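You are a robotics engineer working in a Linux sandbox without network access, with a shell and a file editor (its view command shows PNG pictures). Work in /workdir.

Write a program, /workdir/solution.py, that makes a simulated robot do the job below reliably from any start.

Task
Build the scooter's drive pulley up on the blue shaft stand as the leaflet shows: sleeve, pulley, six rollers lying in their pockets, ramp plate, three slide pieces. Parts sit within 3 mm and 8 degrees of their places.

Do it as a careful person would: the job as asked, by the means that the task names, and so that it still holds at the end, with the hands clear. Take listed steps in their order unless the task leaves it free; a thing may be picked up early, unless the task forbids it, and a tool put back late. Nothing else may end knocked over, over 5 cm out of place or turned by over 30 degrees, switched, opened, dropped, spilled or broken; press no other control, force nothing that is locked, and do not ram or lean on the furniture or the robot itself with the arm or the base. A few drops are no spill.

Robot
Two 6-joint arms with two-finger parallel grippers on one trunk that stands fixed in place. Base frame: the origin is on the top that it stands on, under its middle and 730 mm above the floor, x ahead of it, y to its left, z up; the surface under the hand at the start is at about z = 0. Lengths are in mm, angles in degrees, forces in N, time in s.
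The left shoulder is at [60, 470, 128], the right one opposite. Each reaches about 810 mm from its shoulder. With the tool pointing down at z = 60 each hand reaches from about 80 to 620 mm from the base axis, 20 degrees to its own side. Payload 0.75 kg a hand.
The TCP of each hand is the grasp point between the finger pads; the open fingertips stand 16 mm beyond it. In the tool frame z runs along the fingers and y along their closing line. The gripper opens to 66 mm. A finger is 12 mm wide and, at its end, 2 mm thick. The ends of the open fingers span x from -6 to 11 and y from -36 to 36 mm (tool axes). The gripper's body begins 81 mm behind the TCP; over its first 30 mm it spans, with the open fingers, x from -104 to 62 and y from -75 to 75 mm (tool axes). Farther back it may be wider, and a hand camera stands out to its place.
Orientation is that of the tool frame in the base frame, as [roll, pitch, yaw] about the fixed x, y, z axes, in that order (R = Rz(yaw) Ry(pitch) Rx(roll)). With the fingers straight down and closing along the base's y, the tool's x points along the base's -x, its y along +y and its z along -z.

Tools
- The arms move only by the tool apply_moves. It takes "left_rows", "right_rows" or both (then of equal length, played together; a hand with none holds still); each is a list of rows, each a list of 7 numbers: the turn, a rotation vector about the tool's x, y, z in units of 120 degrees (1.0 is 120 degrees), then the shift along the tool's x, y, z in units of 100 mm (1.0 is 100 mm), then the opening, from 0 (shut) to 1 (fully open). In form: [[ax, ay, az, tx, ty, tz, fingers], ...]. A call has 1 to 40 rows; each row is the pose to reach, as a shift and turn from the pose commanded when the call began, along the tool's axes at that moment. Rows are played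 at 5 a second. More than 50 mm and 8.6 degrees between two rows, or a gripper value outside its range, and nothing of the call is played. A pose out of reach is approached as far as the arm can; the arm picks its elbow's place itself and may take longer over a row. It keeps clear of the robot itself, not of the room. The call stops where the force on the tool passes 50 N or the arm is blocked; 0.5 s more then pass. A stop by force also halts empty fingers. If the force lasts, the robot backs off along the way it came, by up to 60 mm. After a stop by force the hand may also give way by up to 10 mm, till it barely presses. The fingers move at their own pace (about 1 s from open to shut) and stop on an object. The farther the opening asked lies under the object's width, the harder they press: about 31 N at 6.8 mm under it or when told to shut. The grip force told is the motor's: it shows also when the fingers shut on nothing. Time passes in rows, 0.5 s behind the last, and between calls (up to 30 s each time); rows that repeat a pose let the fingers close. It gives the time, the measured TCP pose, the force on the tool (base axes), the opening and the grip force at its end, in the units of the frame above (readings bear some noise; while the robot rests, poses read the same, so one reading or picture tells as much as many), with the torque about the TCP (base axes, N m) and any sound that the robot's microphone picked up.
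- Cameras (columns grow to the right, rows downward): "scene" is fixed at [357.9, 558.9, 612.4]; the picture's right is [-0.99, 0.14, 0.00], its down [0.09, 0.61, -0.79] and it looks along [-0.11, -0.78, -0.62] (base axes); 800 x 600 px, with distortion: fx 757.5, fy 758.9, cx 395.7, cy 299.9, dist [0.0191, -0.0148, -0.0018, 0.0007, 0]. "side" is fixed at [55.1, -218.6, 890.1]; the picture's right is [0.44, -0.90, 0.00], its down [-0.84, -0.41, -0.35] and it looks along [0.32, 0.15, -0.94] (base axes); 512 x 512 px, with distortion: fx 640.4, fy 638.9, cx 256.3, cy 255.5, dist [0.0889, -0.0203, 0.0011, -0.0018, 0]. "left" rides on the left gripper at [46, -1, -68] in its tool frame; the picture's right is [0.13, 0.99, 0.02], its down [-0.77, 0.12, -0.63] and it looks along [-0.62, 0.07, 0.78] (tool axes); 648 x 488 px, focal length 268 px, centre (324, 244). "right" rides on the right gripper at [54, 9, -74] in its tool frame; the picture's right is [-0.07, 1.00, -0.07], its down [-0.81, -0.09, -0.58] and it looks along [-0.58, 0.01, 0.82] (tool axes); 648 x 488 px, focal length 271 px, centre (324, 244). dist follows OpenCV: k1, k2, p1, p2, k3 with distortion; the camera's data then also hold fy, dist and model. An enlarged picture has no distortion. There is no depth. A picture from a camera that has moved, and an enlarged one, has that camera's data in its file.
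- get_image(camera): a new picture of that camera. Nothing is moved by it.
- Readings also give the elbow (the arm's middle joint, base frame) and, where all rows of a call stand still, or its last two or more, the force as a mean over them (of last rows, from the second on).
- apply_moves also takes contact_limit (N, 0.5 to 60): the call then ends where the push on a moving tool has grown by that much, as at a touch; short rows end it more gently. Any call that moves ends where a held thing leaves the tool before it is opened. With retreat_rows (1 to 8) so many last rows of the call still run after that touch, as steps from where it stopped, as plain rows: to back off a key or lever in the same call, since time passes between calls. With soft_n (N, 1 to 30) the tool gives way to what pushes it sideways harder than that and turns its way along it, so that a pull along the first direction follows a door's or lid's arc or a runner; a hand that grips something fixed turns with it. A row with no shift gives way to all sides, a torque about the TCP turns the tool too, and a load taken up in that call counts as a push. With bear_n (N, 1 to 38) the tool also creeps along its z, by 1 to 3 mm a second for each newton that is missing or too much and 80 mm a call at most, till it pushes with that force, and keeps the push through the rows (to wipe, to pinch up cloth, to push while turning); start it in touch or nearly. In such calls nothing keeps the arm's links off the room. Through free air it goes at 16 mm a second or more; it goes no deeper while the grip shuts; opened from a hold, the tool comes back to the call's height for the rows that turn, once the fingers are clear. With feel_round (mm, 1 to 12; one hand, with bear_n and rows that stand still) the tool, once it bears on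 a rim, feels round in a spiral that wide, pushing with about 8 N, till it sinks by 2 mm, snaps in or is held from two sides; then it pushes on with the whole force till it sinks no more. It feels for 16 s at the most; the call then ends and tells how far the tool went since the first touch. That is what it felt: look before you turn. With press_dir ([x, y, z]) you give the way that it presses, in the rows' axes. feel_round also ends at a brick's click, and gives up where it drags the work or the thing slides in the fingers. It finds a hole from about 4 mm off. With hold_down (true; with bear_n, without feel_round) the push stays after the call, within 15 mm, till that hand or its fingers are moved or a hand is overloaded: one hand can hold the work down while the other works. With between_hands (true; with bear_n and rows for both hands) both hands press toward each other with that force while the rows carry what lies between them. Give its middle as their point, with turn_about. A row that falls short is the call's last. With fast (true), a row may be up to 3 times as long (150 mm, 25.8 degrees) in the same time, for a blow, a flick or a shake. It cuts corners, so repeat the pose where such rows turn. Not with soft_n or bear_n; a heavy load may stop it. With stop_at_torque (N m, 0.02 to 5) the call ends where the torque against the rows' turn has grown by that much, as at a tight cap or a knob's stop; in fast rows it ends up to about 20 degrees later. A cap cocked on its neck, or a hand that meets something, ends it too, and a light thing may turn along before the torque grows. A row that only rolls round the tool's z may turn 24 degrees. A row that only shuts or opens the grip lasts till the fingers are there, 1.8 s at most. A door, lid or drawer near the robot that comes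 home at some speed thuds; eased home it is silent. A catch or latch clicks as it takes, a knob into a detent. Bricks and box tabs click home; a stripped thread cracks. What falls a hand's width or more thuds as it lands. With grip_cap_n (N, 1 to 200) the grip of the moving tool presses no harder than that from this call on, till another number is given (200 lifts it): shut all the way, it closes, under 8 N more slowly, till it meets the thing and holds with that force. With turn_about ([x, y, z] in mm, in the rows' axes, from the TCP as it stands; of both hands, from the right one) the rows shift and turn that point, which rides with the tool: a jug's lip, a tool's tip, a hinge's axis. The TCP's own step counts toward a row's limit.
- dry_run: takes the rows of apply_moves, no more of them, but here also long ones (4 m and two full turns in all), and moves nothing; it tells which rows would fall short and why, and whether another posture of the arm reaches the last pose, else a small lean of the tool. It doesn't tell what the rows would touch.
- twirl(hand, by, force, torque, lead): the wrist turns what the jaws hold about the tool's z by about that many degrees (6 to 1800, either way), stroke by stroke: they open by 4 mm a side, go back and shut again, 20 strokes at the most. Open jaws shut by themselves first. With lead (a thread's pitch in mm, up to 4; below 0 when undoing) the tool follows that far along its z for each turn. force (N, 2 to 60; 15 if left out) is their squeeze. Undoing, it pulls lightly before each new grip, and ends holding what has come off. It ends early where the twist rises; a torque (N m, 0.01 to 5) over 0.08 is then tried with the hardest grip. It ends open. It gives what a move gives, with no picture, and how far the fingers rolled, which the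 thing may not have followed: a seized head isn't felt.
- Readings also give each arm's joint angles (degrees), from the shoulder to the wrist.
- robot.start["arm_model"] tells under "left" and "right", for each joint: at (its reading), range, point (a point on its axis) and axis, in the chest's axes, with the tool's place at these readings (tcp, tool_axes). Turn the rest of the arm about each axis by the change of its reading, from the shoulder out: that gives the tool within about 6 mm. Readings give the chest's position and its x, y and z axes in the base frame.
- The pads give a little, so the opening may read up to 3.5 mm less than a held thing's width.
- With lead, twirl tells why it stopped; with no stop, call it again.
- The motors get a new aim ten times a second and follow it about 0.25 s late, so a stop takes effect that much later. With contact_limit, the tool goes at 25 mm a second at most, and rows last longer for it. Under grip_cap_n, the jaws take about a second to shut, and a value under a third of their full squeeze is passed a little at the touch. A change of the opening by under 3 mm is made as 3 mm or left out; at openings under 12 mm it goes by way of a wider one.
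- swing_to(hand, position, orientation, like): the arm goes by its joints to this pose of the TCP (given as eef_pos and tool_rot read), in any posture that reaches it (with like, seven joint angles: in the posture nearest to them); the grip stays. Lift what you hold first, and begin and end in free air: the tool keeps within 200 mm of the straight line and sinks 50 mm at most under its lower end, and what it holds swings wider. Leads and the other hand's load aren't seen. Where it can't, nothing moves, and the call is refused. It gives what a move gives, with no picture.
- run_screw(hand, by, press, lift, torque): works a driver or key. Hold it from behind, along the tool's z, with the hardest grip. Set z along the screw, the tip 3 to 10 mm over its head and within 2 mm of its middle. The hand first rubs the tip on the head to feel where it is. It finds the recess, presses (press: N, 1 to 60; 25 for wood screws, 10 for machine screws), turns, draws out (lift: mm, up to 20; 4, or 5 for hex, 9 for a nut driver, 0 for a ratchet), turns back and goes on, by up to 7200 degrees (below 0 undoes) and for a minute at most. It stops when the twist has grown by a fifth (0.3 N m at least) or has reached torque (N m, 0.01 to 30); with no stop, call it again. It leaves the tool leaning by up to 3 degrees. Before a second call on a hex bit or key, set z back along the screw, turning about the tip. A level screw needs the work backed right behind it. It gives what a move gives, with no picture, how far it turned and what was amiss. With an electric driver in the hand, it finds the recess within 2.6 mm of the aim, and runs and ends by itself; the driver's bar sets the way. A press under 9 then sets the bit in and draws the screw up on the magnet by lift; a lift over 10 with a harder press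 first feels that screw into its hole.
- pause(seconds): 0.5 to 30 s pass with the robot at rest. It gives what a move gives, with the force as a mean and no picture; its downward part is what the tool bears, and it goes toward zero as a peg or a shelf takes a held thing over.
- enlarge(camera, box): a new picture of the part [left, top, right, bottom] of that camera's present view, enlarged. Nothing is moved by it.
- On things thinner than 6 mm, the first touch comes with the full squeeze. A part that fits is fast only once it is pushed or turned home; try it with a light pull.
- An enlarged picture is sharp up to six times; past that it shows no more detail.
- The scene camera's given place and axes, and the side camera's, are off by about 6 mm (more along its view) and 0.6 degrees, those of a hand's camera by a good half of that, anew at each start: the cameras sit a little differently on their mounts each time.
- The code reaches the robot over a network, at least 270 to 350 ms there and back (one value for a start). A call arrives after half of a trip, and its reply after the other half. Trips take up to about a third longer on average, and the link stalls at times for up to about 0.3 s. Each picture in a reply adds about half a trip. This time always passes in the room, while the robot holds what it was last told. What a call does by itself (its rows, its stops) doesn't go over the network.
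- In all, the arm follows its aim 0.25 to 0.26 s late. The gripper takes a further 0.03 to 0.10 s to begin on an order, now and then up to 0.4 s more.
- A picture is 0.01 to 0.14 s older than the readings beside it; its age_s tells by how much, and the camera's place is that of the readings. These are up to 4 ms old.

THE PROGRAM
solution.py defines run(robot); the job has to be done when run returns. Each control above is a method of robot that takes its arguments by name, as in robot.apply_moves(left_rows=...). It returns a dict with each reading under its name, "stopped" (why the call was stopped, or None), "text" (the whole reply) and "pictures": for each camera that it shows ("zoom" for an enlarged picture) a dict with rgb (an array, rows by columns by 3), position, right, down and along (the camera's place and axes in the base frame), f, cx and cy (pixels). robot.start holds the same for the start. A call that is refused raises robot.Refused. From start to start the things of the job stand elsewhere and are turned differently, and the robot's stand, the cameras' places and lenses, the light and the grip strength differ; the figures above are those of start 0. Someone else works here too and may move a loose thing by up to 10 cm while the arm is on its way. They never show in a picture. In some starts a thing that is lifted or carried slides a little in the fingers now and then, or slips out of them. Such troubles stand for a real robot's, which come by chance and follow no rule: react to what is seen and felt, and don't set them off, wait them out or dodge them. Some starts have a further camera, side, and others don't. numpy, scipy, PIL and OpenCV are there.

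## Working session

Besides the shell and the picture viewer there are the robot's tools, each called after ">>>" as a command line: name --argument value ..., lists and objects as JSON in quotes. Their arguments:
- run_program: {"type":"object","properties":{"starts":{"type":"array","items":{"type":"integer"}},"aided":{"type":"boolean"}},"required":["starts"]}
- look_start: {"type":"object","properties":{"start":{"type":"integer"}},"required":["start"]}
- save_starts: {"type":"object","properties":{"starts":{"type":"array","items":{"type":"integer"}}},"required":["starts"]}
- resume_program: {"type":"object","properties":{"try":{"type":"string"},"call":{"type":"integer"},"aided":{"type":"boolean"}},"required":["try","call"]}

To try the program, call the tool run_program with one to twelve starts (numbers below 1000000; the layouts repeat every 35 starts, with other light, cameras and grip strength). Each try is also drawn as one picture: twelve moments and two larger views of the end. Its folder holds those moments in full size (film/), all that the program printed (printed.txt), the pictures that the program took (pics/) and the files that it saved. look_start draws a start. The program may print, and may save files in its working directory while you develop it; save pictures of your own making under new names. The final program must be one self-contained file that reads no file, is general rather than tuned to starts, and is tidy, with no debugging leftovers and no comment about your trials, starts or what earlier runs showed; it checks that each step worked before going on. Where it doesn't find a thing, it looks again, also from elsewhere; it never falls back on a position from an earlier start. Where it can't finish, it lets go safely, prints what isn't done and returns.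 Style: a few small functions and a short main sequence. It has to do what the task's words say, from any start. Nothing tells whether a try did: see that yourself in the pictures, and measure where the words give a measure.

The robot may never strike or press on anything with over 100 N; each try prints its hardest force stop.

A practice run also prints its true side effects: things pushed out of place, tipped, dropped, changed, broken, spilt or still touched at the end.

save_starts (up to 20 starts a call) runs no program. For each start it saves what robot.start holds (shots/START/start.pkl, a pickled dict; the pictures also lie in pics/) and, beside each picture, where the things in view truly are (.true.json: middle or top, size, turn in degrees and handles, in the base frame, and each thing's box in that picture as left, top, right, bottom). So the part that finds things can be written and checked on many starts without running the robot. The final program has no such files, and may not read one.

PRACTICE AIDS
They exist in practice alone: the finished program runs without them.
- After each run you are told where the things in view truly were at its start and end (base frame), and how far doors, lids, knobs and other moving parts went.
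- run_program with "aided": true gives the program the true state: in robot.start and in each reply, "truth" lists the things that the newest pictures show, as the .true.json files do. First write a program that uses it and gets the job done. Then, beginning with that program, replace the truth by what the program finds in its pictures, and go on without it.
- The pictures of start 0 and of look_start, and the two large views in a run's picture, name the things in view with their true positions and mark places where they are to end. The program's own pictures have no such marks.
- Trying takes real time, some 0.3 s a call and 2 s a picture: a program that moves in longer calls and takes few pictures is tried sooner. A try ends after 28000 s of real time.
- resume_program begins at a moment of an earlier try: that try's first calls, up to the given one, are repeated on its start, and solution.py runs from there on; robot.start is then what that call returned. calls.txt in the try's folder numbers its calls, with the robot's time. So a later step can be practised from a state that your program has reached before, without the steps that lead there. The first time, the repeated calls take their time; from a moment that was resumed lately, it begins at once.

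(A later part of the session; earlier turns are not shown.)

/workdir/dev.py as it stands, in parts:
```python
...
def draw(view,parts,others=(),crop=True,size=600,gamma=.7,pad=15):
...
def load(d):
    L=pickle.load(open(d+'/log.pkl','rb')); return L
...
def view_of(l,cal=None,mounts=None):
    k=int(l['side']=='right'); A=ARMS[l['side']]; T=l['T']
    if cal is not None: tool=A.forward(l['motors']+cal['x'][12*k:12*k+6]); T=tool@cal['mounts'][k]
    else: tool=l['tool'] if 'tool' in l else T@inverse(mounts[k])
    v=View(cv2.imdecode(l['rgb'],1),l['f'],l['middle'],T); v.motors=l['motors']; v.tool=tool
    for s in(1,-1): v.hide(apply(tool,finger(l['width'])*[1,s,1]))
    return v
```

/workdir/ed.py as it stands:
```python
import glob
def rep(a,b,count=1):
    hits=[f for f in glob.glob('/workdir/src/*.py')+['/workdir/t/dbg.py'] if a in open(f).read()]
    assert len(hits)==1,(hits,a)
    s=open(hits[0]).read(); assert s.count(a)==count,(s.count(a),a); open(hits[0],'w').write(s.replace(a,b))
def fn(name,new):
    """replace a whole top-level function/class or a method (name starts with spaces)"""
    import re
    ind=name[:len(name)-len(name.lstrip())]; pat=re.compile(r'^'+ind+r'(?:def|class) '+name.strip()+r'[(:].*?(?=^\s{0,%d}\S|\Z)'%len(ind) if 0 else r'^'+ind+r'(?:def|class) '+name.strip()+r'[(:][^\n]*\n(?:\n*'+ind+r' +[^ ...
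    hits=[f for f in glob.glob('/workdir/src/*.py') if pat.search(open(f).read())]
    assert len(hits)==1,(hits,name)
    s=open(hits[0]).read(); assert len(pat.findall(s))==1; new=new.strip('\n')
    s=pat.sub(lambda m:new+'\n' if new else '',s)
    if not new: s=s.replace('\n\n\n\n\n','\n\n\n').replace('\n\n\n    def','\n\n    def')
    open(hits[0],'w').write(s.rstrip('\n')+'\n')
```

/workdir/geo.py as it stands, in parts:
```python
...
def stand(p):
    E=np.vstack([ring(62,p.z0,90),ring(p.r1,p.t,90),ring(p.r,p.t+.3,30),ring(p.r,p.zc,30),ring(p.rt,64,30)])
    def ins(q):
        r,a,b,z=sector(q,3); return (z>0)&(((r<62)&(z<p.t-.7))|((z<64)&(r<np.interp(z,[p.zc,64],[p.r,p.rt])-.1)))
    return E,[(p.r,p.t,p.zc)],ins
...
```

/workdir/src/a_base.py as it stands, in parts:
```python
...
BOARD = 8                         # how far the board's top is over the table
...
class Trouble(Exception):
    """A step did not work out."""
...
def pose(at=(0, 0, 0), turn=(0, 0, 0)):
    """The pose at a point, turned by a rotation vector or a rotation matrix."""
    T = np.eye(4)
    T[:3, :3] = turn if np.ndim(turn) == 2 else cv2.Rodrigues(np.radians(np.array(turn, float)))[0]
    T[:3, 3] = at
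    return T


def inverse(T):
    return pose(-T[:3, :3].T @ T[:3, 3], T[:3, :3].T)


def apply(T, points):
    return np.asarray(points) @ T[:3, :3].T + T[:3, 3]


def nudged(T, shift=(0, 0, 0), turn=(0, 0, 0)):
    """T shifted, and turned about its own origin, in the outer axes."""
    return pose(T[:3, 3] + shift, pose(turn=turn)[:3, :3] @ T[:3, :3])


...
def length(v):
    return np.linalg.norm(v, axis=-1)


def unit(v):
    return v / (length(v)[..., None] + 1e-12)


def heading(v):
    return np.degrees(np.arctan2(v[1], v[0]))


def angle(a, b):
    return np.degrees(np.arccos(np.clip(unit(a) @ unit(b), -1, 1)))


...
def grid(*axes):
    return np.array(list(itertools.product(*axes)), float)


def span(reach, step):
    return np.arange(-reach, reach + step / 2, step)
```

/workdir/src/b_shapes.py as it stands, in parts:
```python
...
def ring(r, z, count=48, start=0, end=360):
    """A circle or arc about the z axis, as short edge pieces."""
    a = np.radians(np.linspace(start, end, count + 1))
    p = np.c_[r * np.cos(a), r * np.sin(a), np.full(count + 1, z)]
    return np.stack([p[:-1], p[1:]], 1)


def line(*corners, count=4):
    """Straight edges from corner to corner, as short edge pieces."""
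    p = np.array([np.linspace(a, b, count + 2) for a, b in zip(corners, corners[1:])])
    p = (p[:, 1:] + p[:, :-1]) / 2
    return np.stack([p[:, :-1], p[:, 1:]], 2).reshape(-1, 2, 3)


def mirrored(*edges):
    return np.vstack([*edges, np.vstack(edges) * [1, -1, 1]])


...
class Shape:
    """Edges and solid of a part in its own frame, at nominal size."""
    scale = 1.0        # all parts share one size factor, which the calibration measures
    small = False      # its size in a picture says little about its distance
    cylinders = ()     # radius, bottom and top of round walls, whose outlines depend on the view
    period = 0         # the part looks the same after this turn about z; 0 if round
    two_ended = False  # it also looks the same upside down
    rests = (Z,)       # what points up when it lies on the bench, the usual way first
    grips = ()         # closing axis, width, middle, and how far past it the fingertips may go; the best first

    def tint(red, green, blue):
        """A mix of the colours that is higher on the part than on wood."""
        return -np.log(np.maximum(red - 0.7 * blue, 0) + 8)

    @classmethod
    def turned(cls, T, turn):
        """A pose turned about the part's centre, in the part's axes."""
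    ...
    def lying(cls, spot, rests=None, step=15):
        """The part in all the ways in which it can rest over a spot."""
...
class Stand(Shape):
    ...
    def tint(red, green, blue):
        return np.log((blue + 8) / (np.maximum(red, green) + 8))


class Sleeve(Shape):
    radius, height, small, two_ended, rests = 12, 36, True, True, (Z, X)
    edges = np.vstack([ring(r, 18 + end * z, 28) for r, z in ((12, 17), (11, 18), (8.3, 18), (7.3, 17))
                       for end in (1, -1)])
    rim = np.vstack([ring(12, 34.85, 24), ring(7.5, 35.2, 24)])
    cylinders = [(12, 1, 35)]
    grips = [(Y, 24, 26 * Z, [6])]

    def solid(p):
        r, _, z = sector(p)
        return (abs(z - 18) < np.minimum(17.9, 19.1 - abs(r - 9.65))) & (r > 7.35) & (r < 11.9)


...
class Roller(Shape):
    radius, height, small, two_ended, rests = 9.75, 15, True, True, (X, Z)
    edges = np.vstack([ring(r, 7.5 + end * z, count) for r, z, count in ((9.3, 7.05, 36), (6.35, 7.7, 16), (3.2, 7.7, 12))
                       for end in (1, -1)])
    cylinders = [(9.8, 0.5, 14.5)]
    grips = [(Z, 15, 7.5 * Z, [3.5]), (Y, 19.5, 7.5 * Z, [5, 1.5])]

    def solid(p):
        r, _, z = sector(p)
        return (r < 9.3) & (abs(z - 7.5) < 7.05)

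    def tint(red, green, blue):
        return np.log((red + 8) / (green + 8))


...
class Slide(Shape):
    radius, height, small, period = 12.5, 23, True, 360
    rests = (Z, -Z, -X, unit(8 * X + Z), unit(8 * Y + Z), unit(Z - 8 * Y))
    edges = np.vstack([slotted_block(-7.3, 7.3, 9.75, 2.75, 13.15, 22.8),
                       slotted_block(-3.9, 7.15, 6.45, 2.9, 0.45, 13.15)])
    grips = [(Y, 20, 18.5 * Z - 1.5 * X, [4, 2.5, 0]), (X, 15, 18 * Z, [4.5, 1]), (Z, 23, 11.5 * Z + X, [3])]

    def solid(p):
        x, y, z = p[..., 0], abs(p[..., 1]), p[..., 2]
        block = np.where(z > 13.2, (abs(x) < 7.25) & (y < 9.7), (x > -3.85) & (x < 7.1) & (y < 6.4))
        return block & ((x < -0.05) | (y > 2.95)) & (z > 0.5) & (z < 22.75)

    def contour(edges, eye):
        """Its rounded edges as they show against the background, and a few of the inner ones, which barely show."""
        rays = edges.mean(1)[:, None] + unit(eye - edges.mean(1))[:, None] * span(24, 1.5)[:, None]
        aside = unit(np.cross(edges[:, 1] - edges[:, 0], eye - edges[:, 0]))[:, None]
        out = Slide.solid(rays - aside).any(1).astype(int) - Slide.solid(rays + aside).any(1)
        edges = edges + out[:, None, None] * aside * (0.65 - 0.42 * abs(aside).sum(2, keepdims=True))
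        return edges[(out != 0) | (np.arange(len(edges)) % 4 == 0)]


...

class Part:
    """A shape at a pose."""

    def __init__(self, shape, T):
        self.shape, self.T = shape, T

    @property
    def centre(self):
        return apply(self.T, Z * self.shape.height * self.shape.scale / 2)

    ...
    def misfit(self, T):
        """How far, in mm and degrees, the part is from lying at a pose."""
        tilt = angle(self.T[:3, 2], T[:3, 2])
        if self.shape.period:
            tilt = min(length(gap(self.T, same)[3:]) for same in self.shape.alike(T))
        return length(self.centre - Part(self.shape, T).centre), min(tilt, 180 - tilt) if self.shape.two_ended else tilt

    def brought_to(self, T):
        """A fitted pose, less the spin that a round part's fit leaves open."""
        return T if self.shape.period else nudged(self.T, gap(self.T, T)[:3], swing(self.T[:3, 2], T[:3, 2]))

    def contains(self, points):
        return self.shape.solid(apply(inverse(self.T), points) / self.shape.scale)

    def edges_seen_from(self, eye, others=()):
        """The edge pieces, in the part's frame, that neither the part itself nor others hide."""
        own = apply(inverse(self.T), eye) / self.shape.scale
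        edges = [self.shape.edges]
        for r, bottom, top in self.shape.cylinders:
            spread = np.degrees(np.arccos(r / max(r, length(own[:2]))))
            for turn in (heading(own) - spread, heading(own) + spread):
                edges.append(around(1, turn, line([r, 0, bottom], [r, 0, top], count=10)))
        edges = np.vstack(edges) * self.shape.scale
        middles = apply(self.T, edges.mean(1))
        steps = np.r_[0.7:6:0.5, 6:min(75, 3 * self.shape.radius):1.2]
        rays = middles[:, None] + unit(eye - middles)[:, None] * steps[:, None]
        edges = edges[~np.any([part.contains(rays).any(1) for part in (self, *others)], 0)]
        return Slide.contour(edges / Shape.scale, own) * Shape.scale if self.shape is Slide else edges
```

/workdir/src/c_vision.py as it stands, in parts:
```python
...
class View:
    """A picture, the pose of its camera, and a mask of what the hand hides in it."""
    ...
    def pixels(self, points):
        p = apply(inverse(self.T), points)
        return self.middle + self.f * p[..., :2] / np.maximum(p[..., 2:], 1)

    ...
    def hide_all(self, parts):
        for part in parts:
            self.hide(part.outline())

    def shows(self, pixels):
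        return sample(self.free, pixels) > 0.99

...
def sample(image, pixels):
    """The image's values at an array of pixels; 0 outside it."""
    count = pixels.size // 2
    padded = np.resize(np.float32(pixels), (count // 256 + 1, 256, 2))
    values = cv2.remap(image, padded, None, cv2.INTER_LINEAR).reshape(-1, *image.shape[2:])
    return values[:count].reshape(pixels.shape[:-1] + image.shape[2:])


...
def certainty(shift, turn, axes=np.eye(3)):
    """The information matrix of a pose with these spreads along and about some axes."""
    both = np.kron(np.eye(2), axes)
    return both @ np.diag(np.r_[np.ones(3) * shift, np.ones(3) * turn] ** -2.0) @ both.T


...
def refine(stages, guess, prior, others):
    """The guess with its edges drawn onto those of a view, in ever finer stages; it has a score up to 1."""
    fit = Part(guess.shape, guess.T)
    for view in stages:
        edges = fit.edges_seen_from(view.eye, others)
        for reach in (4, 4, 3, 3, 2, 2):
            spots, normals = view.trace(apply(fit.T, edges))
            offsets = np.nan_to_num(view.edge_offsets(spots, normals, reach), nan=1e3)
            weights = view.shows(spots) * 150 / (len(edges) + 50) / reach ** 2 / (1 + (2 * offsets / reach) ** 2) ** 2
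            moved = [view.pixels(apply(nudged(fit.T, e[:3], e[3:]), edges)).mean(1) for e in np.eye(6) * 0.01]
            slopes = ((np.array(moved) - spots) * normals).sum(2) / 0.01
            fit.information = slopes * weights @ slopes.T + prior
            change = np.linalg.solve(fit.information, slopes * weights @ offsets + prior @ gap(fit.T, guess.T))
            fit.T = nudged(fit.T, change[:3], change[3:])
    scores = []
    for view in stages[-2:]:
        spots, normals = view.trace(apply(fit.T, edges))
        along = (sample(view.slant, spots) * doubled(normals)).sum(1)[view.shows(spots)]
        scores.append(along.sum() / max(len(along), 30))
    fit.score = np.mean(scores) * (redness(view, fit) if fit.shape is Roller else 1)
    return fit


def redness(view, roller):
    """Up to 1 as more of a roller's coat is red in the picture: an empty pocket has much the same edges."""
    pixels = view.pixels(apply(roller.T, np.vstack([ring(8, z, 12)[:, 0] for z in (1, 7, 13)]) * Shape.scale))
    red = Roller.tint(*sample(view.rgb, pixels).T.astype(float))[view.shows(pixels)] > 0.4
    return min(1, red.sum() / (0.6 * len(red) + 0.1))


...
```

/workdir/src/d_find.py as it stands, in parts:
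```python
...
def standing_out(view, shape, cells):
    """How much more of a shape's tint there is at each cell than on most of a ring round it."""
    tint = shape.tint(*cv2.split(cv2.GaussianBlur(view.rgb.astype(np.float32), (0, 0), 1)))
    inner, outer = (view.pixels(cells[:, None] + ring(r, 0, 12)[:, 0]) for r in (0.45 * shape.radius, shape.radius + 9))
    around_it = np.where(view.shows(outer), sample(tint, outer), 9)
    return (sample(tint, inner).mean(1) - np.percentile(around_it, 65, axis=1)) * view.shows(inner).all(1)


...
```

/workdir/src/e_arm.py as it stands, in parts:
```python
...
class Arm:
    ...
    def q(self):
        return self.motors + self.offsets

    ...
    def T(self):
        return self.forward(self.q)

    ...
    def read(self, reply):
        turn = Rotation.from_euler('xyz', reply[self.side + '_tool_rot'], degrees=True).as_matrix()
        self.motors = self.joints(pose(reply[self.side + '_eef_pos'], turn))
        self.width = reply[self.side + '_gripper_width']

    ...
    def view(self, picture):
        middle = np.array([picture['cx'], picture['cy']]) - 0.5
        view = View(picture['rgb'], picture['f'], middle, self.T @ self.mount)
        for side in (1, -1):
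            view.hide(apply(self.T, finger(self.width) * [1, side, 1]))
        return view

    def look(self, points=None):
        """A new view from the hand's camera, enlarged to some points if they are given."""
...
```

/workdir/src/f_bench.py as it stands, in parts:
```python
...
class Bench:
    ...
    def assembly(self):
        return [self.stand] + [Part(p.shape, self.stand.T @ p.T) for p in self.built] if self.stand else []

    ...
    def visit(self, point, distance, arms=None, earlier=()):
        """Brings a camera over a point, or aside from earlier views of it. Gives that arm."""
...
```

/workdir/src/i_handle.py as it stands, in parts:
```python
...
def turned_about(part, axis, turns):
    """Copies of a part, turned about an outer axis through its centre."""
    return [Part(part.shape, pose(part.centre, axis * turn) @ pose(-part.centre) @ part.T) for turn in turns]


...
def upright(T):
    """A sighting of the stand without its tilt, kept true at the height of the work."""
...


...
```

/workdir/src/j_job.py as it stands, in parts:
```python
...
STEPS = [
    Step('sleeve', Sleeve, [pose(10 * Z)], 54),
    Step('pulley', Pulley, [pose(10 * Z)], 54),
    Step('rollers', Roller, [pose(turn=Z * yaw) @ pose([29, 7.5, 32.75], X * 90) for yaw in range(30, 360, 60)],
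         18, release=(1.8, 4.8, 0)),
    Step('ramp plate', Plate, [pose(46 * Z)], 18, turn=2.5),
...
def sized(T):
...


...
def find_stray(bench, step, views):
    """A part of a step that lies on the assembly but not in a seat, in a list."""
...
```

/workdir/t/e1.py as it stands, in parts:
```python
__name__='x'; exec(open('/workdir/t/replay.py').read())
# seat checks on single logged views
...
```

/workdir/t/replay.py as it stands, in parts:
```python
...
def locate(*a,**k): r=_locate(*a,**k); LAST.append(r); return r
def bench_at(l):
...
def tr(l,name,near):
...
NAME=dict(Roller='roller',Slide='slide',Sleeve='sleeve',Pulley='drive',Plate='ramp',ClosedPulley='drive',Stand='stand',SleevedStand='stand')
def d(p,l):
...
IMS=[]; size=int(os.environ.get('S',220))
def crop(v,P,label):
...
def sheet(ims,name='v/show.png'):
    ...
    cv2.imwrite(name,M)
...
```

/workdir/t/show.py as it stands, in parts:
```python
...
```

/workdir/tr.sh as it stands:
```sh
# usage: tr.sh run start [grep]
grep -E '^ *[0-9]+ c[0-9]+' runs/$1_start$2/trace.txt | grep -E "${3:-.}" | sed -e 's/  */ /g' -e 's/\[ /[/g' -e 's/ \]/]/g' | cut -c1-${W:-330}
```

View /workdir/v/show.png

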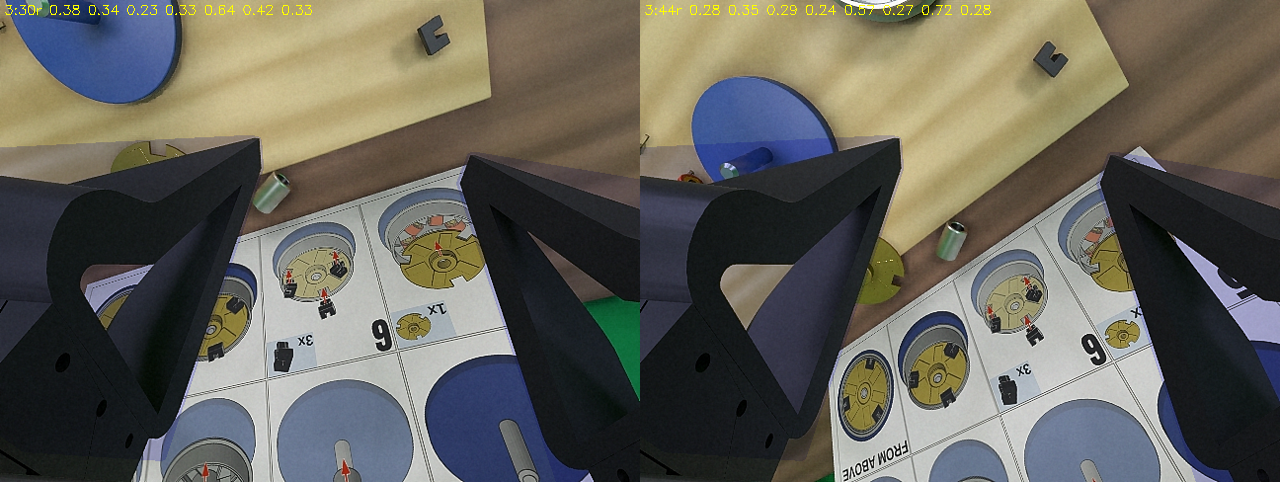

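```bash
cd /workdir && cat > t/s1.py <<'E'
__name__='x'; exec(open("/workdir/t/replay.py").read())
L=load('runs/015_start3'); p=np.array([410,63,5.])
for i in (30,44,58,67):
    l=L[i]; Shape.scale=l['scale']; B=bench_at(l); v=view_of(l)
    print(i,'level',B.level,'leaflet x',apply(inverse(B.leaflet.T),p),B.stand.T[:3,3],tr(l,'stand',p).get('centre'))
    cells=grid(410+span(20,2),63+span(20,2),[B.level])
    for k in range(2):
        s=standing_out(v,Sleeve,cells+11*Z); print('  ',s.max(),cells[s.argmax()]); 
        if k==0: spot=cells[s.argmax()]
        v.hide_all([B.leaflet])
    f=locate([v],Sleeve.lying(spot,step=20),grid(span(6,1.5),span(6,1.5),[0,-BOARD]),certainty([4,4,1],2)); print('  ',f.centre,f.score,angle(f.T[:3,2],Z))
    IMS.append(crop(v,f,'%.2f'%f.score))
sheet(IMS)
E
S=320 python3 t/s1.py; grep -o 'Sle \[[^;]*' runs/015_start3/trace.txt | head -6
```

```text
30 level 3.8810466220491264 leaflet x [-26.22  33.9    9.59] [243.25 -15.73   3.88] [252.0, -15.0, 32.0]
   0.42095828 [390.    79.     3.88]
   0.42095828 [390.    79.     3.88]
   [395.55  75.3   14.99] 0.22509016969801798 90.17456014646008
44 level 4.2478872244873855 leaflet x [-24.93  32.15   9.12] [243.74 -16.53   4.25] [252.0, -15.0, 32.0]
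   0.5444393 [392.    71.     4.25]
   0.5444393 [392.    71.     4.25]
   [397.19  62.76  15.19] 0.422521359403261 90.55949841285945
58 level 3.8975896986430456 leaflet x [-25.41  33.19   8.75] [242.78 -16.3    3.9 ] [252.0, -15.0, 32.0]
   0.31481528 [390.   77.    3.9]
   0.31481528 [390.   77.    3.9]
   [396.83  71.08  15.04] 0.14639016904678323 90.12409741172547
67 level 3.707451454936333 leaflet x [-25.88  33.62   9.1 ] [242.78 -16.14   3.71] [252.0, -15.0, 32.0]
   0.52309966 [390.    79.     3.71]
   0.52309966 [390.    79.     3.71]
   [394.78  73.33  14.83] 0.21982158919612005 90.20322315023097
Sle [344.  94.  12.] 0.74
Sle [ 403. -180.   15.] 0.57
Sle [401.  58.   7.] 0.55
Sle [329. 205.   7.] 0.53
Sle [403.  37.   7.] 0.50
Sle [302. 262.  15.] 0.50
```

View /workdir/v/show.png

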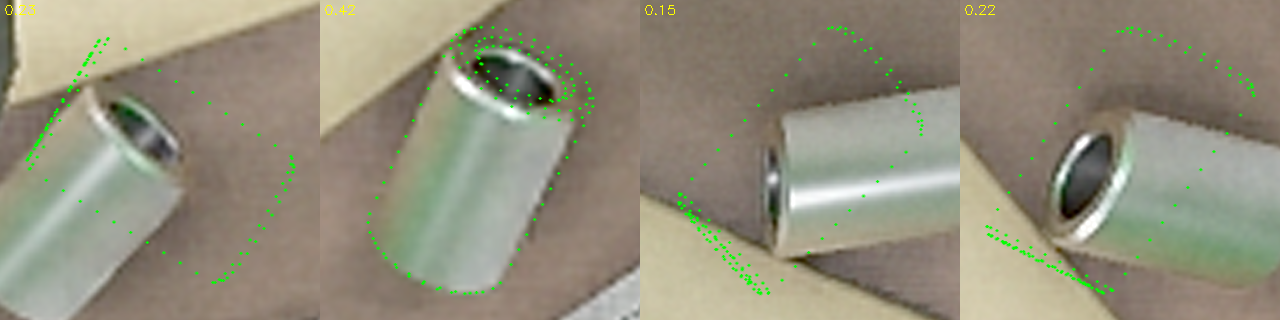

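```bash
cd /workdir && W=140 sh tr.sh 015 22 ' p1(2[3-9]|3[0-9]|4[0-9]|5[0-9]) ' | grep -v 'Pulley' | cut -d' ' -f3- | head -12;  W=140 sh tr.sh 015 7 ' p1(29|30) ' | cut -d' ' -f3-; W=140 sh tr.sh 015 5 ' p14[2-6] ' | grep -v Pulley| cut -d' ' -f3-; S=430 N=3 python3 t/show.py 015 22:123,124 7:129,130 5:143,146
```

```text
p124 locate Slide [295.4 95.5 50.7] yaw -125.2 tilt 90.4 score 0.54 moved [0.2 -2.9 2.1] 
p124 locate Slide [297.2 96.3 47.4] yaw -51.4 tilt 65.1 score 0.50 moved [2. -2. 3.] (15s)
p124 locate Slide [295.6 95.8 51.5] yaw -8.6 tilt 91.6 score 0.55 moved [0.2 0.4 0.7] 
p124 plan left final=False cost 17.7=3.6+1.4 w 20 open 32 lean 22,20 (6s)
p125 locate Slide [294. 95.4 51.4] yaw -18.0 tilt 92.0 score 0.21 moved [-1.6 -0.4 -0.1] 
p125 TROUBLE take it is no longer where it was
p127 locate Slide [358.3 56. 50.2] yaw 0.8 tilt 1.0 score 0.46 moved [0.3 -0.6 -0.8] 
p127 locate Slide [294.8 86.7 49.2] yaw 132.3 tilt 2.0 score 0.36 moved [0.6 0.4 -1.8] 
p127 locate Slide [297. 16. 46.1] yaw -116.2 tilt 1.7 score 0.75 moved [-3.3 -0.2 -4.9] 
p127 locate Slide [357.9 54.4 49.9] yaw 1.1 tilt 1.3 score 0.46 moved [2.1 1.8 -10.2] (3s)
p127 locate Slide [362.5 54.2 57.6] yaw 106.0 tilt 96.2 score 0.45 moved [6.6 1.6 1.6] (16s)
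p127 locate Slide [356.6 54.6 48.7] yaw 3.5 tilt 8.0 score 0.57 moved [-1.4 0.1 -1.2] 
p129 locate Slide [264.2 -65.4 13.7] yaw 90.4 tilt 3.1 score 0.49 moved [10.1 0.6 0.7] 
p129 locate Slide [263.6 -65.5 15.6] yaw 90.8 tilt 18.2 score 0.55 moved [9.5 0.5 6.6] (9s)
p129 locate Slide [264.1 -65.5 14.7] yaw 90.4 tilt 17.9 score 0.58 moved [0.5 0. -0.9] 
p129 plan left final=True cost 3.2=2.3+1.0 w 19 open 31 lean 20,10 
p130 locate Slide [264.5 -67.5 14.7] yaw 82.0 tilt 17.9 score 0.39 moved [0.4 -2. -0.] 
p130 TROUBLE take it is no longer where it was
p142 locate Slide [434. 211.7 13.5] yaw -18.9 tilt 1.0 score 0.72 moved [0.1 1.6 2.4] 
p142 locate Slide [434. 211.7 13.5] yaw -19.2 tilt 1.1 score 0.73 moved [0. 0. 0.1] 
p142 plan left final=True cost 0.5=0.0+0.5 w 20 open 32 lean 1,0 
p143 locate Slide [434.3 212.4 13.5] yaw -20.4 tilt 0.8 score 0.79 moved [0.3 0.7 -0.] 
p143 slide_to [-0.8 -1.2 1.5 0.3 0.2 0.5] 
p143 slide_to [-0. -0.8 0.9 -0.2 0. -0.] 
p143 grip 0.0 -> 18.8 
p146 locate Slide [298.9 -38.5 91.7] yaw -121.4 tilt 5.5 score 0.66 moved [-0.4 -1.1 -0.] 
p146 in hand [-1.1 0.2 0.] [-0.2 -6. 0.1]
p146 TROUBLE fit_in its seat is out of reach
p146 slide_to [-1.7 0.4 -0.3 0. 0.4 0.] 
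p146 slide_to [-0.9 -0.3 4.1 -0.2 0.1 0.] 
p146 grip 27.8 -> 27.8 
```

View /workdir/v/show.png

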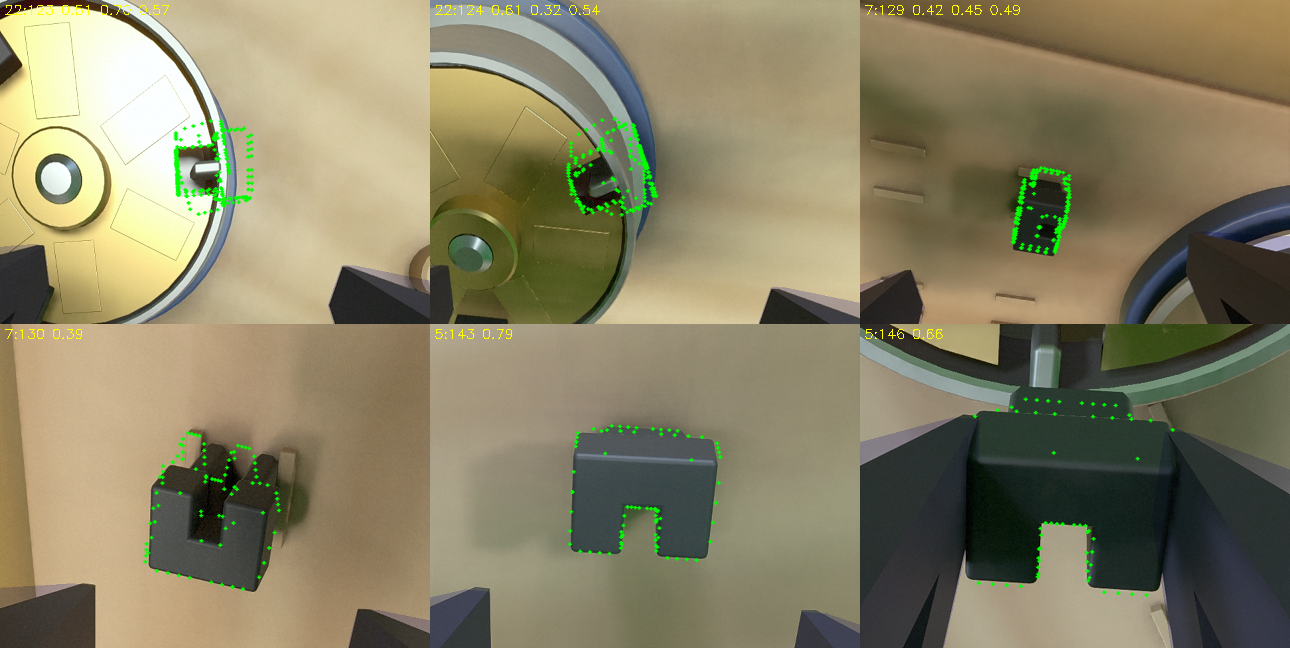

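```bash
cd /workdir && cat > t/s2.py <<'E'
__name__='x'; exec(open("/workdir/t/replay.py").read())
core=np.vstack([grid([-5.5,0,5.5],[-8,-4.5,4.5,8],[15,21]),grid([-2,5.5],[-4.7,4.7],[2,5,8,11])])
for r in sorted(glob.glob('runs/01[245]_start*')):
    try: L=load(r)
    except Exception: continue
    out={}
    for i,l in enumerate(L):
        tag=l['tag'].split('/')[-1]
        f=[f for f in l.get('fits',[]) if f[0]=='Slide' and f[2]>.62]
        if not f or 'tool' not in l: continue
        Shape.scale=l['scale']; v=view_of(l); P=Part(Slide,f[-1][1])
        c=sample(cv2.blur(v.rgb,(3,3)),v.pixels(apply(P.T,core*Shape.scale))).astype(float); t=c[:,0]-.7*c[:,2]
        u=v.pixels(P.centre+ring(22,0,24)[:,0]); o=sample(v.rgb,u).astype(float)[v.shows(u)]; 
        if len(o): out.setdefault(tag[:6],[]).append((np.percentile(t,90),np.percentile(o[:,0]-.7*o[:,2],20)))
    print(r[5:],' '.join(f'{k}: in {np.max(v,0)[0]:.0f} out {np.min(v,0)[1]:.0f}' for k,v in out.items()))
E
python3 t/s2.py
```

```text
012_start35 
012_start51 
012_start57 
012_start59 
012_start61 
012_start62 
014_start0 survey: in 38 out 70 inspec: in 27 out 56 take: in 18 out 61 empty_: in 24 out 44
014_start1 survey: in 18 out 33 inspec: in 28 out 55 empty_: in 24 out 24 take: in 18 out 61
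014_start2 survey: in 27 out 59 inspec: in 12 out 30 take: in 9 out 44 empty_: in 15 out 41
014_start3 survey: in 27 out 49
015_start0 survey: in 30 out 68 inspec: in 28 out 48 take: in 21 out 50 sight_: in 16 out 45
015_start22 survey: in 48 out 48 inspec: in 72 out 53 take: in 24 out 48 sight_: in 13 out 81
015_start3 survey: in 70 out 31
015_start4 survey: in 25 out 63 inspec: in 57 out 20 take: in 14 out 44 sight_: in 16 out 19
015_start5 survey: in 109 out 47 inspec: in 12 out 45 take: in 10 out 37 sight_: in 8 out 22
015_start6 survey: in 31 out 71 inspec: in 19 out 77
015_start7 survey: in 38 out 86 inspec: in 108 out 26 take: in 16 out 56 sight_: in 12 out 43
015_start8 survey: in 48 out 36
```

```bash
cd /workdir && cp -r src src_015 && python3 - <<'E'
from ed import *
# colour test
rep("""    grips = ()         #""","""    colour = None      # points inside it, a tint that it has at least, and the share of the points that show that
    grips = ()         #""")
rep("""    grips = [(Z, 15, 7.5 * Z, [3.5]),""","""    colour = np.vstack([ring(8, z, 12)[:, 0] for z in (1, 7, 13)]), 0.4, 0.55
    grips = [(Z, 15, 7.5 * Z, [3.5]),""")
rep("""    grips = [(Y, 20, 18.5 * Z""","""    colour = np.vstack([grid(span(5, 5), span(8, 4), [15, 21]), grid([-2, 5], [-4.7, 4.7], [2, 5, 8, 11])]), -3.75, 0.85
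    grips = [(Y, 20, 18.5 * Z""")
rep("grid(span(5, 5), span(8, 4), [15, 21])","grid([-5, 5], span(8, 3.2), [15, 21])")
rep("""    colour = np.vstack([grid([-5, 5], span(8, 3.2), [15, 21]), grid([-2, 5], [-4.7, 4.7], [2, 5, 8, 11])]), -3.75, 0.85
""","""    colour = mirrored(grid([-5, 0, 5], [4.7, 8], [15, 21]), grid([-2, 5], [4.7], [2, 5, 8, 11])), -3.75, 0.85
""")
fn('redness','''
def colour_match(view, part, others):
    """Up to 1 as more of a part has its colour in the picture: an empty seat has much the same edges."""
    inside, least, share = part.shape.colour
    points = apply(part.T, inside * Shape.scale)
    pixels = view.pixels(points)
    tints = part.shape.tint(*sample(view.rgb, pixels).T.astype(float))
    tints = tints[view.shows(pixels) & ~hidden(points, view.eye, others)]
    return min(1, (tints > least).sum() / (share * len(tints) + 0.1)) ** 2
''')
rep("(redness(view, fit) if fit.shape is Roller else 1)","(colour_match(view, fit, others) if fit.shape.colour else 1)")
rep('''class Part:
''','''def hidden(points, eye, parts, reach=75):
    """Which points are hidden from an eye by parts within some reach of them."""
    rays = points[:, None] + unit(eye - points)[:, None] * np.r_[0.7:6:0.5, 6:reach:1.2][:, None]
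    return np.any([part.contains(rays).any(1) for part in parts], 0)


def laden(shape, riders):
    """A shape with parts that ride on it, posed in its frame. They hide some of its edges; slide pieces add theirs."""
    class Laden(shape):
        edges = np.vstack([shape.edges] + [apply(rider.T, Slide.top * Shape.scale) / Shape.scale
                                           for rider in riders if rider.shape is Slide])

        def solid(p):
            return np.any([shape.solid(p)] + [rider.contains(p * Shape.scale) for rider in riders], 0)

    return Laden


class Part:
''')
rep('''        steps = np.r_[0.7:6:0.5, 6:min(75, 3 * self.shape.radius):1.2]
        rays = middles[:, None] + unit(eye - middles)[:, None] * steps[:, None]
        edges = edges[~np.any([part.contains(rays).any(1) for part in (self, *others)], 0)]
''','''        edges = edges[~hidden(middles, eye, [self], min(75, 3 * self.shape.radius)) & ~hidden(middles, eye, others)]
''')
rep('''    colour = mirrored(grid([-5''','''    top = mirrored(line([-7.3, 9.9, 22.8], [7.3, 9.9, 22.8], count=8))
    colour = mirrored(grid([-5''')
rep("grips = [(Y, 24, 26 * Z, [6])]","grips = [(Y, 24, 26 * Z, [6]), (Z, 36, 18 * Z, [6])]")
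E
grep -n "landmark\|sight_assembly\|sight_step" src/*.py; cat t/e1.py | head -30
```

```text
src/f_bench.py:58:    def landmark(self):
src/i_handle.py:117:def sight_assembly(bench, view, shifts=span(21, 1.5)):
src/i_handle.py:119:    seen = mark = bench.landmark()
src/i_handle.py:136:    view, room, mark = arm.view(arm.first_picture), Room(bench), bench.landmark()
src/i_handle.py:158:        view = arm.look(bench.landmark().surroundings(8))
src/i_handle.py:161:            sightings.append(upright(sight_assembly(bench, view)))
src/j_job.py:22:def sight_step(bench, step, view, *shifts):
src/j_job.py:29:            return sight_assembly(supposed, view, *shifts)
src/j_job.py:40:            frame = sight_step(bench, step, view)
src/j_job.py:43:            bench.stand.T = upright(sight_step(bench, step, view, span(130, 2)))
__name__='x'; exec(open('/workdir/t/replay.py').read())
# seat checks on single logged views
for a in sys.argv[1:]:
    r,s=a.split(':'); L=load(f'runs/{r}_start{s}')
    for i,l in enumerate(L):
        if l['tag'].endswith('empty_seats') and len(l['fits'])>1 and i<128:
            Shape.scale=l['scale']; B=bench_at(l); B.spots=[1]; B.failures=[]; B.loose=[]; step=[x for x in STEPS if x.shape.__name__==l['fits'][-1][0]][0]; LAST.clear(); t0=time.time()
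            def views_of_assembly(bench,step):
                view=view_of(l); frame=sight_step(bench,step,view); bench.stand.T=upright(frame); print(i,d(LAST[-1],l),end=' | '); LAST.clear()
                return [View(view.rgb, view.f, view.middle, bench.stand.T @ inverse(frame) @ view.T, view.free)]
            e=empty_seats(B,step); print(step.name,len(e),' '.join('%.2f'%p.score for p in LAST[:len(step.seats)]),'strays',['%.2f'%p.score for p in B.loose],'%.0fs'%(time.time()-t0),flush=True)
```

```bash
cd /workdir && python3 - <<'E'
from ed import *
fn('    landmark','''
    def landmark(self):
        """What best shows the assembly's place: the pulley with all that rides on it, once it is on."""
        parts = self.assembly()
        for pulley in (part for part in parts if part.shape is Pulley):
            riders = [Part(part.shape, inverse(pulley.T) @ part.T) for part in parts if part is not pulley]
            return Part(laden(Pulley, riders), pulley.T)
        return Part(SleevedStand if self.built else Stand, self.stand.T)
''')
fn('sight_assembly','''
def sight_assembly(bench, view, reach=21, turn=60):
    """Measures where the stand is. Once the pulley is on, its ribs give the stand's frame its yaw."""
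    mark, prior = bench.landmark(), certainty([4, 4, 0.5], [0.4, 0.4, 3 if turn else 0.4])
    seen = locate([view], [mark], grid(span(reach, 1.5), span(reach, 1.5), [0]), prior)
    if turn and mark.shape.period:
        turned = locate([view], turned_about(seen, Z, span(turn, 2)), np.zeros((1, 3)), prior, keep=5)
        seen = turned if turned.score > seen.score + 0.01 else seen
    if seen.score < 0.48:
        raise Trouble('the stand is no longer where it was')
    return mark.brought_to(seen.T) @ inverse(mark.T) @ bench.stand.T
''')
fn('sight_step','''
def sight_step(bench, step, view, **search):
    """Measures where the stand is, whether it bears the expected parts of a step, none of them or all."""
    earlier = [part for part in bench.built if part.shape is not step.shape]
    for built in (bench.built, earlier, earlier + [Part(step.shape, sized(seat)) for seat in step.seats]):
        supposed = copy.copy(bench)
        supposed.built = built
        with contextlib.suppress(Trouble):
            return sight_assembly(supposed, view, **search)
    raise Trouble('the stand is not to be seen')
''')
fn('views_of_assembly','''
def views_of_assembly(bench, step, earlier):
    """Two new close views, their cameras posed by the assembly itself. If that has moved, it is searched for."""
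    views = []
    for _ in range(5):
        arm = bench.visit(bench.stand.centre + 15 * Z, 185, earlier=earlier + views)
        view = arm.look(apply(bench.stand.T, np.vstack([ring(70, 0), ring(62, 62)])[:, 0]))
        try:
            frame = sight_step(bench, step, view, turn=0 if views else 60)
        except Trouble:
            views, view = [], bench.visit(bench.stand.centre, 300, earlier=[view]).look()
            bench.stand.T = upright(sight_step(bench, step, view, reach=130))
            continue
        bench.stand.T = bench.stand.T if views else upright(frame)
        views.append(View(view.rgb, view.f, view.middle, bench.stand.T @ inverse(frame) @ view.T, view.free))
        if len(views) == 2:
            return views
    raise Trouble('the stand is not to be seen')
''')
fn('empty_seats','''
def is_filled(bench, step, seat, views):
    """Whether a part sits in a seat as it should. None can sit too low."""
    ideal = Part(step.shape, bench.stand.T @ seat)
    others = [part for part in bench.assembly() if part.shape is not step.shape]
    seen = locate(views, turned_about(ideal, Z, span(6, 3)), grid(span(2, 1), span(2, 1), [0]), certainty(1.5, 2), others)
    shift, turn = seen.misfit(nudged(ideal.T, np.minimum(0, seen.centre - ideal.centre) * Z))
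    return seen.score > 0.45 and shift < 2.7 and turn < step.turn


def empty_seats(bench, step):
    """Notes which of a step's seats are filled, and gives the others. Where one seems wrongly empty, it looks again."""
    empty, views = [sized(seat) for seat in step.seats], []
    for _ in range(3):
        views += views_of_assembly(bench, step, views)
        empty = [seat for seat in empty if not is_filled(bench, step, seat, views[-2:])]
        if len(empty) <= missing(bench)[step.shape]:
            break
    bench.built = [part for part in bench.built if part.shape is not step.shape]
    bench.built += [Part(step.shape, seat) for seat in map(sized, step.seats) if not any((seat == e).all() for e in empty)]
    if len(empty) > sum(part.shape is step.shape for part in bench.loose):
        bench.loose += find_stray(bench, step, views[:2])
    return empty
''')
rep("""    empty, views = [sized(seat) for seat in step.seats], []
    for _ in range(3):
        views += views_of_assembly(bench, step, views)
        empty = [seat for seat in empty if not is_filled(bench, step, seat, views[-2:])]
""","""    absent = parts = [Part(step.shape, sized(seat)) for seat in step.seats]
    views = []
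    for _ in range(3):
        views += views_of_assembly(bench, step, views)
        absent = [part for part in absent if not is_filled(bench, step, part.T, views[-2:])]
""")
rep("""        if len(empty) <= missing(bench)[step.shape]:
            break
    bench.built = [part for part in bench.built if part.shape is not step.shape]
    bench.built += [Part(step.shape, seat) for seat in map(sized, step.seats) if not any((seat == e).all() for e in empty)]
    if len(empty) > sum(part.shape is step.shape for part in bench.loose):
        bench.loose += find_stray(bench, step, views[:2])
    return empty
""","""        if len(absent) <= missing(bench)[step.shape]:
            break
    bench.built = [part for part in bench.built if part.shape is not step.shape]
    bench.built += [part for part in parts if part not in absent]
    if len(absent) > sum(part.shape is step.shape for part in bench.loose):
        bench.loose += find_stray(bench, step, views[:2])
    return [part.T for part in absent]
""")
E
cat > t/e2.py <<'E'
__name__='x'; exec(open('/workdir/t/replay.py').read())
# seat checks on logged view pairs
lo=int(os.environ.get('LO',0))
for a in sys.argv[1:]:
    r,s=a.split(':'); L=load(f'runs/{r}_start{s}')
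    for i,l in enumerate(L):
        if i>=lo and l['tag'].endswith('views_of_assembly') and not L[i-1]['tag'].endswith('views_of_assembly') and i+1<len(L):
            Shape.scale=l['scale']; B=bench_at(l); B.failures=[]; n=len(B.built)
            P=tr(l,'drive',B.stand.centre); on=[t['name'] for t in l['truth'] if P and 'centre' in t and length(np.array(t['centre'])[:2]-P['centre'][:2])<56]
            if n<3: continue
            k=4 if any('slide' in x for x in on) else 3 if any('ramp' in x for x in on) else 2
            for step in [STEPS[k]]+([STEPS[k+1]] if n in(8,9) and k<4 else []):
                B=bench_at(l); B.failures=[]; B.loose=[] if os.environ.get('STRAY') else [Part(step.shape,pose())]*6; V=iter([view_of(l),view_of(L[i+1])]); t0=time.time(); LAST.clear()
                class A: look=lambda *a:next(V)
                B.visit=lambda *a,**k:A
                missing=lambda b:collections.defaultdict(lambda:9)
                e=empty_seats(B,step); true=len(step.seats)-sum(NAME[step.shape.__name__] in x for x in on)
                F=[p for p in LAST if p.shape is step.shape][:len(step.seats)]; ideal=[Part(step.shape,B.stand.T@sized(x)) for x in step.seats]
                yerr=(heading(B.stand.T[:3,0])-P['yaw']+60)%120-60; strays=[p for p in B.loose if hasattr(p,'score')]
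                if len(e)!=true or abs(yerr)>2 or strays or os.environ.get('V'): print(s,i,step.name[:6],len(e),true,'yaw err %.1f'%yerr,' '.join('%.2f%s'%(p.score,'(%.1f %.1f %.0f)'%(length((p.centre-q.centre)[:2]),(p.centre-q.centre)[2],p.misfit(q.T)[1]) if p.score>.2 else '') for p,q in zip(F,ideal)),[d(p,l) for p in strays] or '','%.0fs'%(time.time()-t0),flush=True)
E
(STRAY=1 python3 t/e2.py 015:0 015:4 015:5 > v/a.txt 2>&1 & STRAY=1 python3 t/e2.py 015:6 015:7 015:22 015:8 > v/b.txt 2>&1; wait); cat v/a.txt v/b.txt
```

```text
0 98 ramp p 1 0 yaw err -1.3 0.86(0.5 -0.7 6) ['Plate 0.89 err [-6.4  0.5 -7.4] yaw 4.3/124.0 tilt 0.1'] 2s
0 134 slide  1 0 yaw err -1.4 0.48(2.5 0.3 1) 0.80(0.9 0.2 1) 0.83(2.2 2.0 3) ['Slide 0.81 err [-4.8  0.3 -4.6] yaw -121.7/-123.0 tilt 3.8'] 11s
4 131 slide  1 1 yaw err -0.6 0.75(0.1 0.4 1) 0.79(0.4 0.1 2) 0.16 ['Slide 0.57 err [-21.  -65.9  -5.8] yaw 45.7/105.0 tilt 63.4'] 30s
4 144 slide  3 0 yaw err -16.1 0.10 0.11 0.07 ['Slide 0.69 err [ 1.2  2.  -2. ] yaw 109.3/109.0 tilt 1.0'] 15s
7 90 ramp p 1 1 yaw err -0.3 0.19 ['Plate 0.56 err [-131.3  102.1   49.3] yaw 1.1/116.0 tilt 0.5'] 2s
22 54 roller 5 4 yaw err -0.1 -0.00 -0.02 -0.00 0.75(1.1 -1.8 1) 0.44(1.5 -2.0 1) -0.01 ['Roller 0.63 err [-3.7 -2.2 -3.5] yaw 91.1/-91.0 tilt 91.6'] 12s
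```

```bash
cd /workdir && cat > t/e3.py <<'E'
__name__='x'; exec(open('/workdir/t/replay.py').read())
for a in sys.argv[1:]:
    r,s,i,k=a.split(':'); L=load(f'runs/{r}_start{s}'); i=int(i); l=L[i]; Shape.scale=l['scale']; step=STEPS[int(k)]
    B=bench_at(l); B.failures=[]; V=iter([view_of(l),view_of(L[i+1])])
    class A: look=lambda *a:next(V)
    B.visit=lambda *a,**k:A
    LAST.clear(); views=views_of_assembly(B,step,[]); print([d(p,l) if 0 else (p.centre.round(1),round(p.score,2),round(heading(p.T[:3,0]),1),round(angle(p.T[:3,2],Z),1)) for p in LAST]); LAST.clear()
    for seat in step.seats: is_filled(B,step,sized(seat),views)
    for j,v in enumerate(views):
        IMS.append(draw(v,[B.landmark()]+[p.fits[j] for p in LAST if p.score>.2],crop=0,size=640)); print(L[i+j]['side'],[round(p.fits[j].score,2) for p in LAST])
cv2.imwrite('v/show.png',np.vstack([np.hstack(IMS[k:k+2]) for k in range(0,len(IMS),2)]))
E
python3 t/e3.py 015:0:134:4 015:22:54:2 | sed 's/np.float..//g'
```

```text
[(array([296.2, -52.2,  34.1]), (0.53), (-4.7), (0.0)), (array([296.2, -51.9,  34. ]), (0.55), (-4.4), (0.1)), (array([294.9, -48.5,  34. ]), (0.89), (-4.1), (0.1))]
right [(0.6), (0.76), (0.84)]
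right [(0.38), (0.85), (0.86)]
[(array([316.1,  53.7,  35.4]), (0.91), (1.9), (0.0)), (array([316. ,  53.7,  35.4]), (0.91), (1.5), (0.0)), (array([315.7,  54.2,  35.3]), (0.84), (2.0), (0.2))]
right [(0.0), (0.0), (0.0), (0.77), (0.43), (0.0)]
right [(0.0), (0.0), (0.0), (0.73), (0.45), (0.0)]
```

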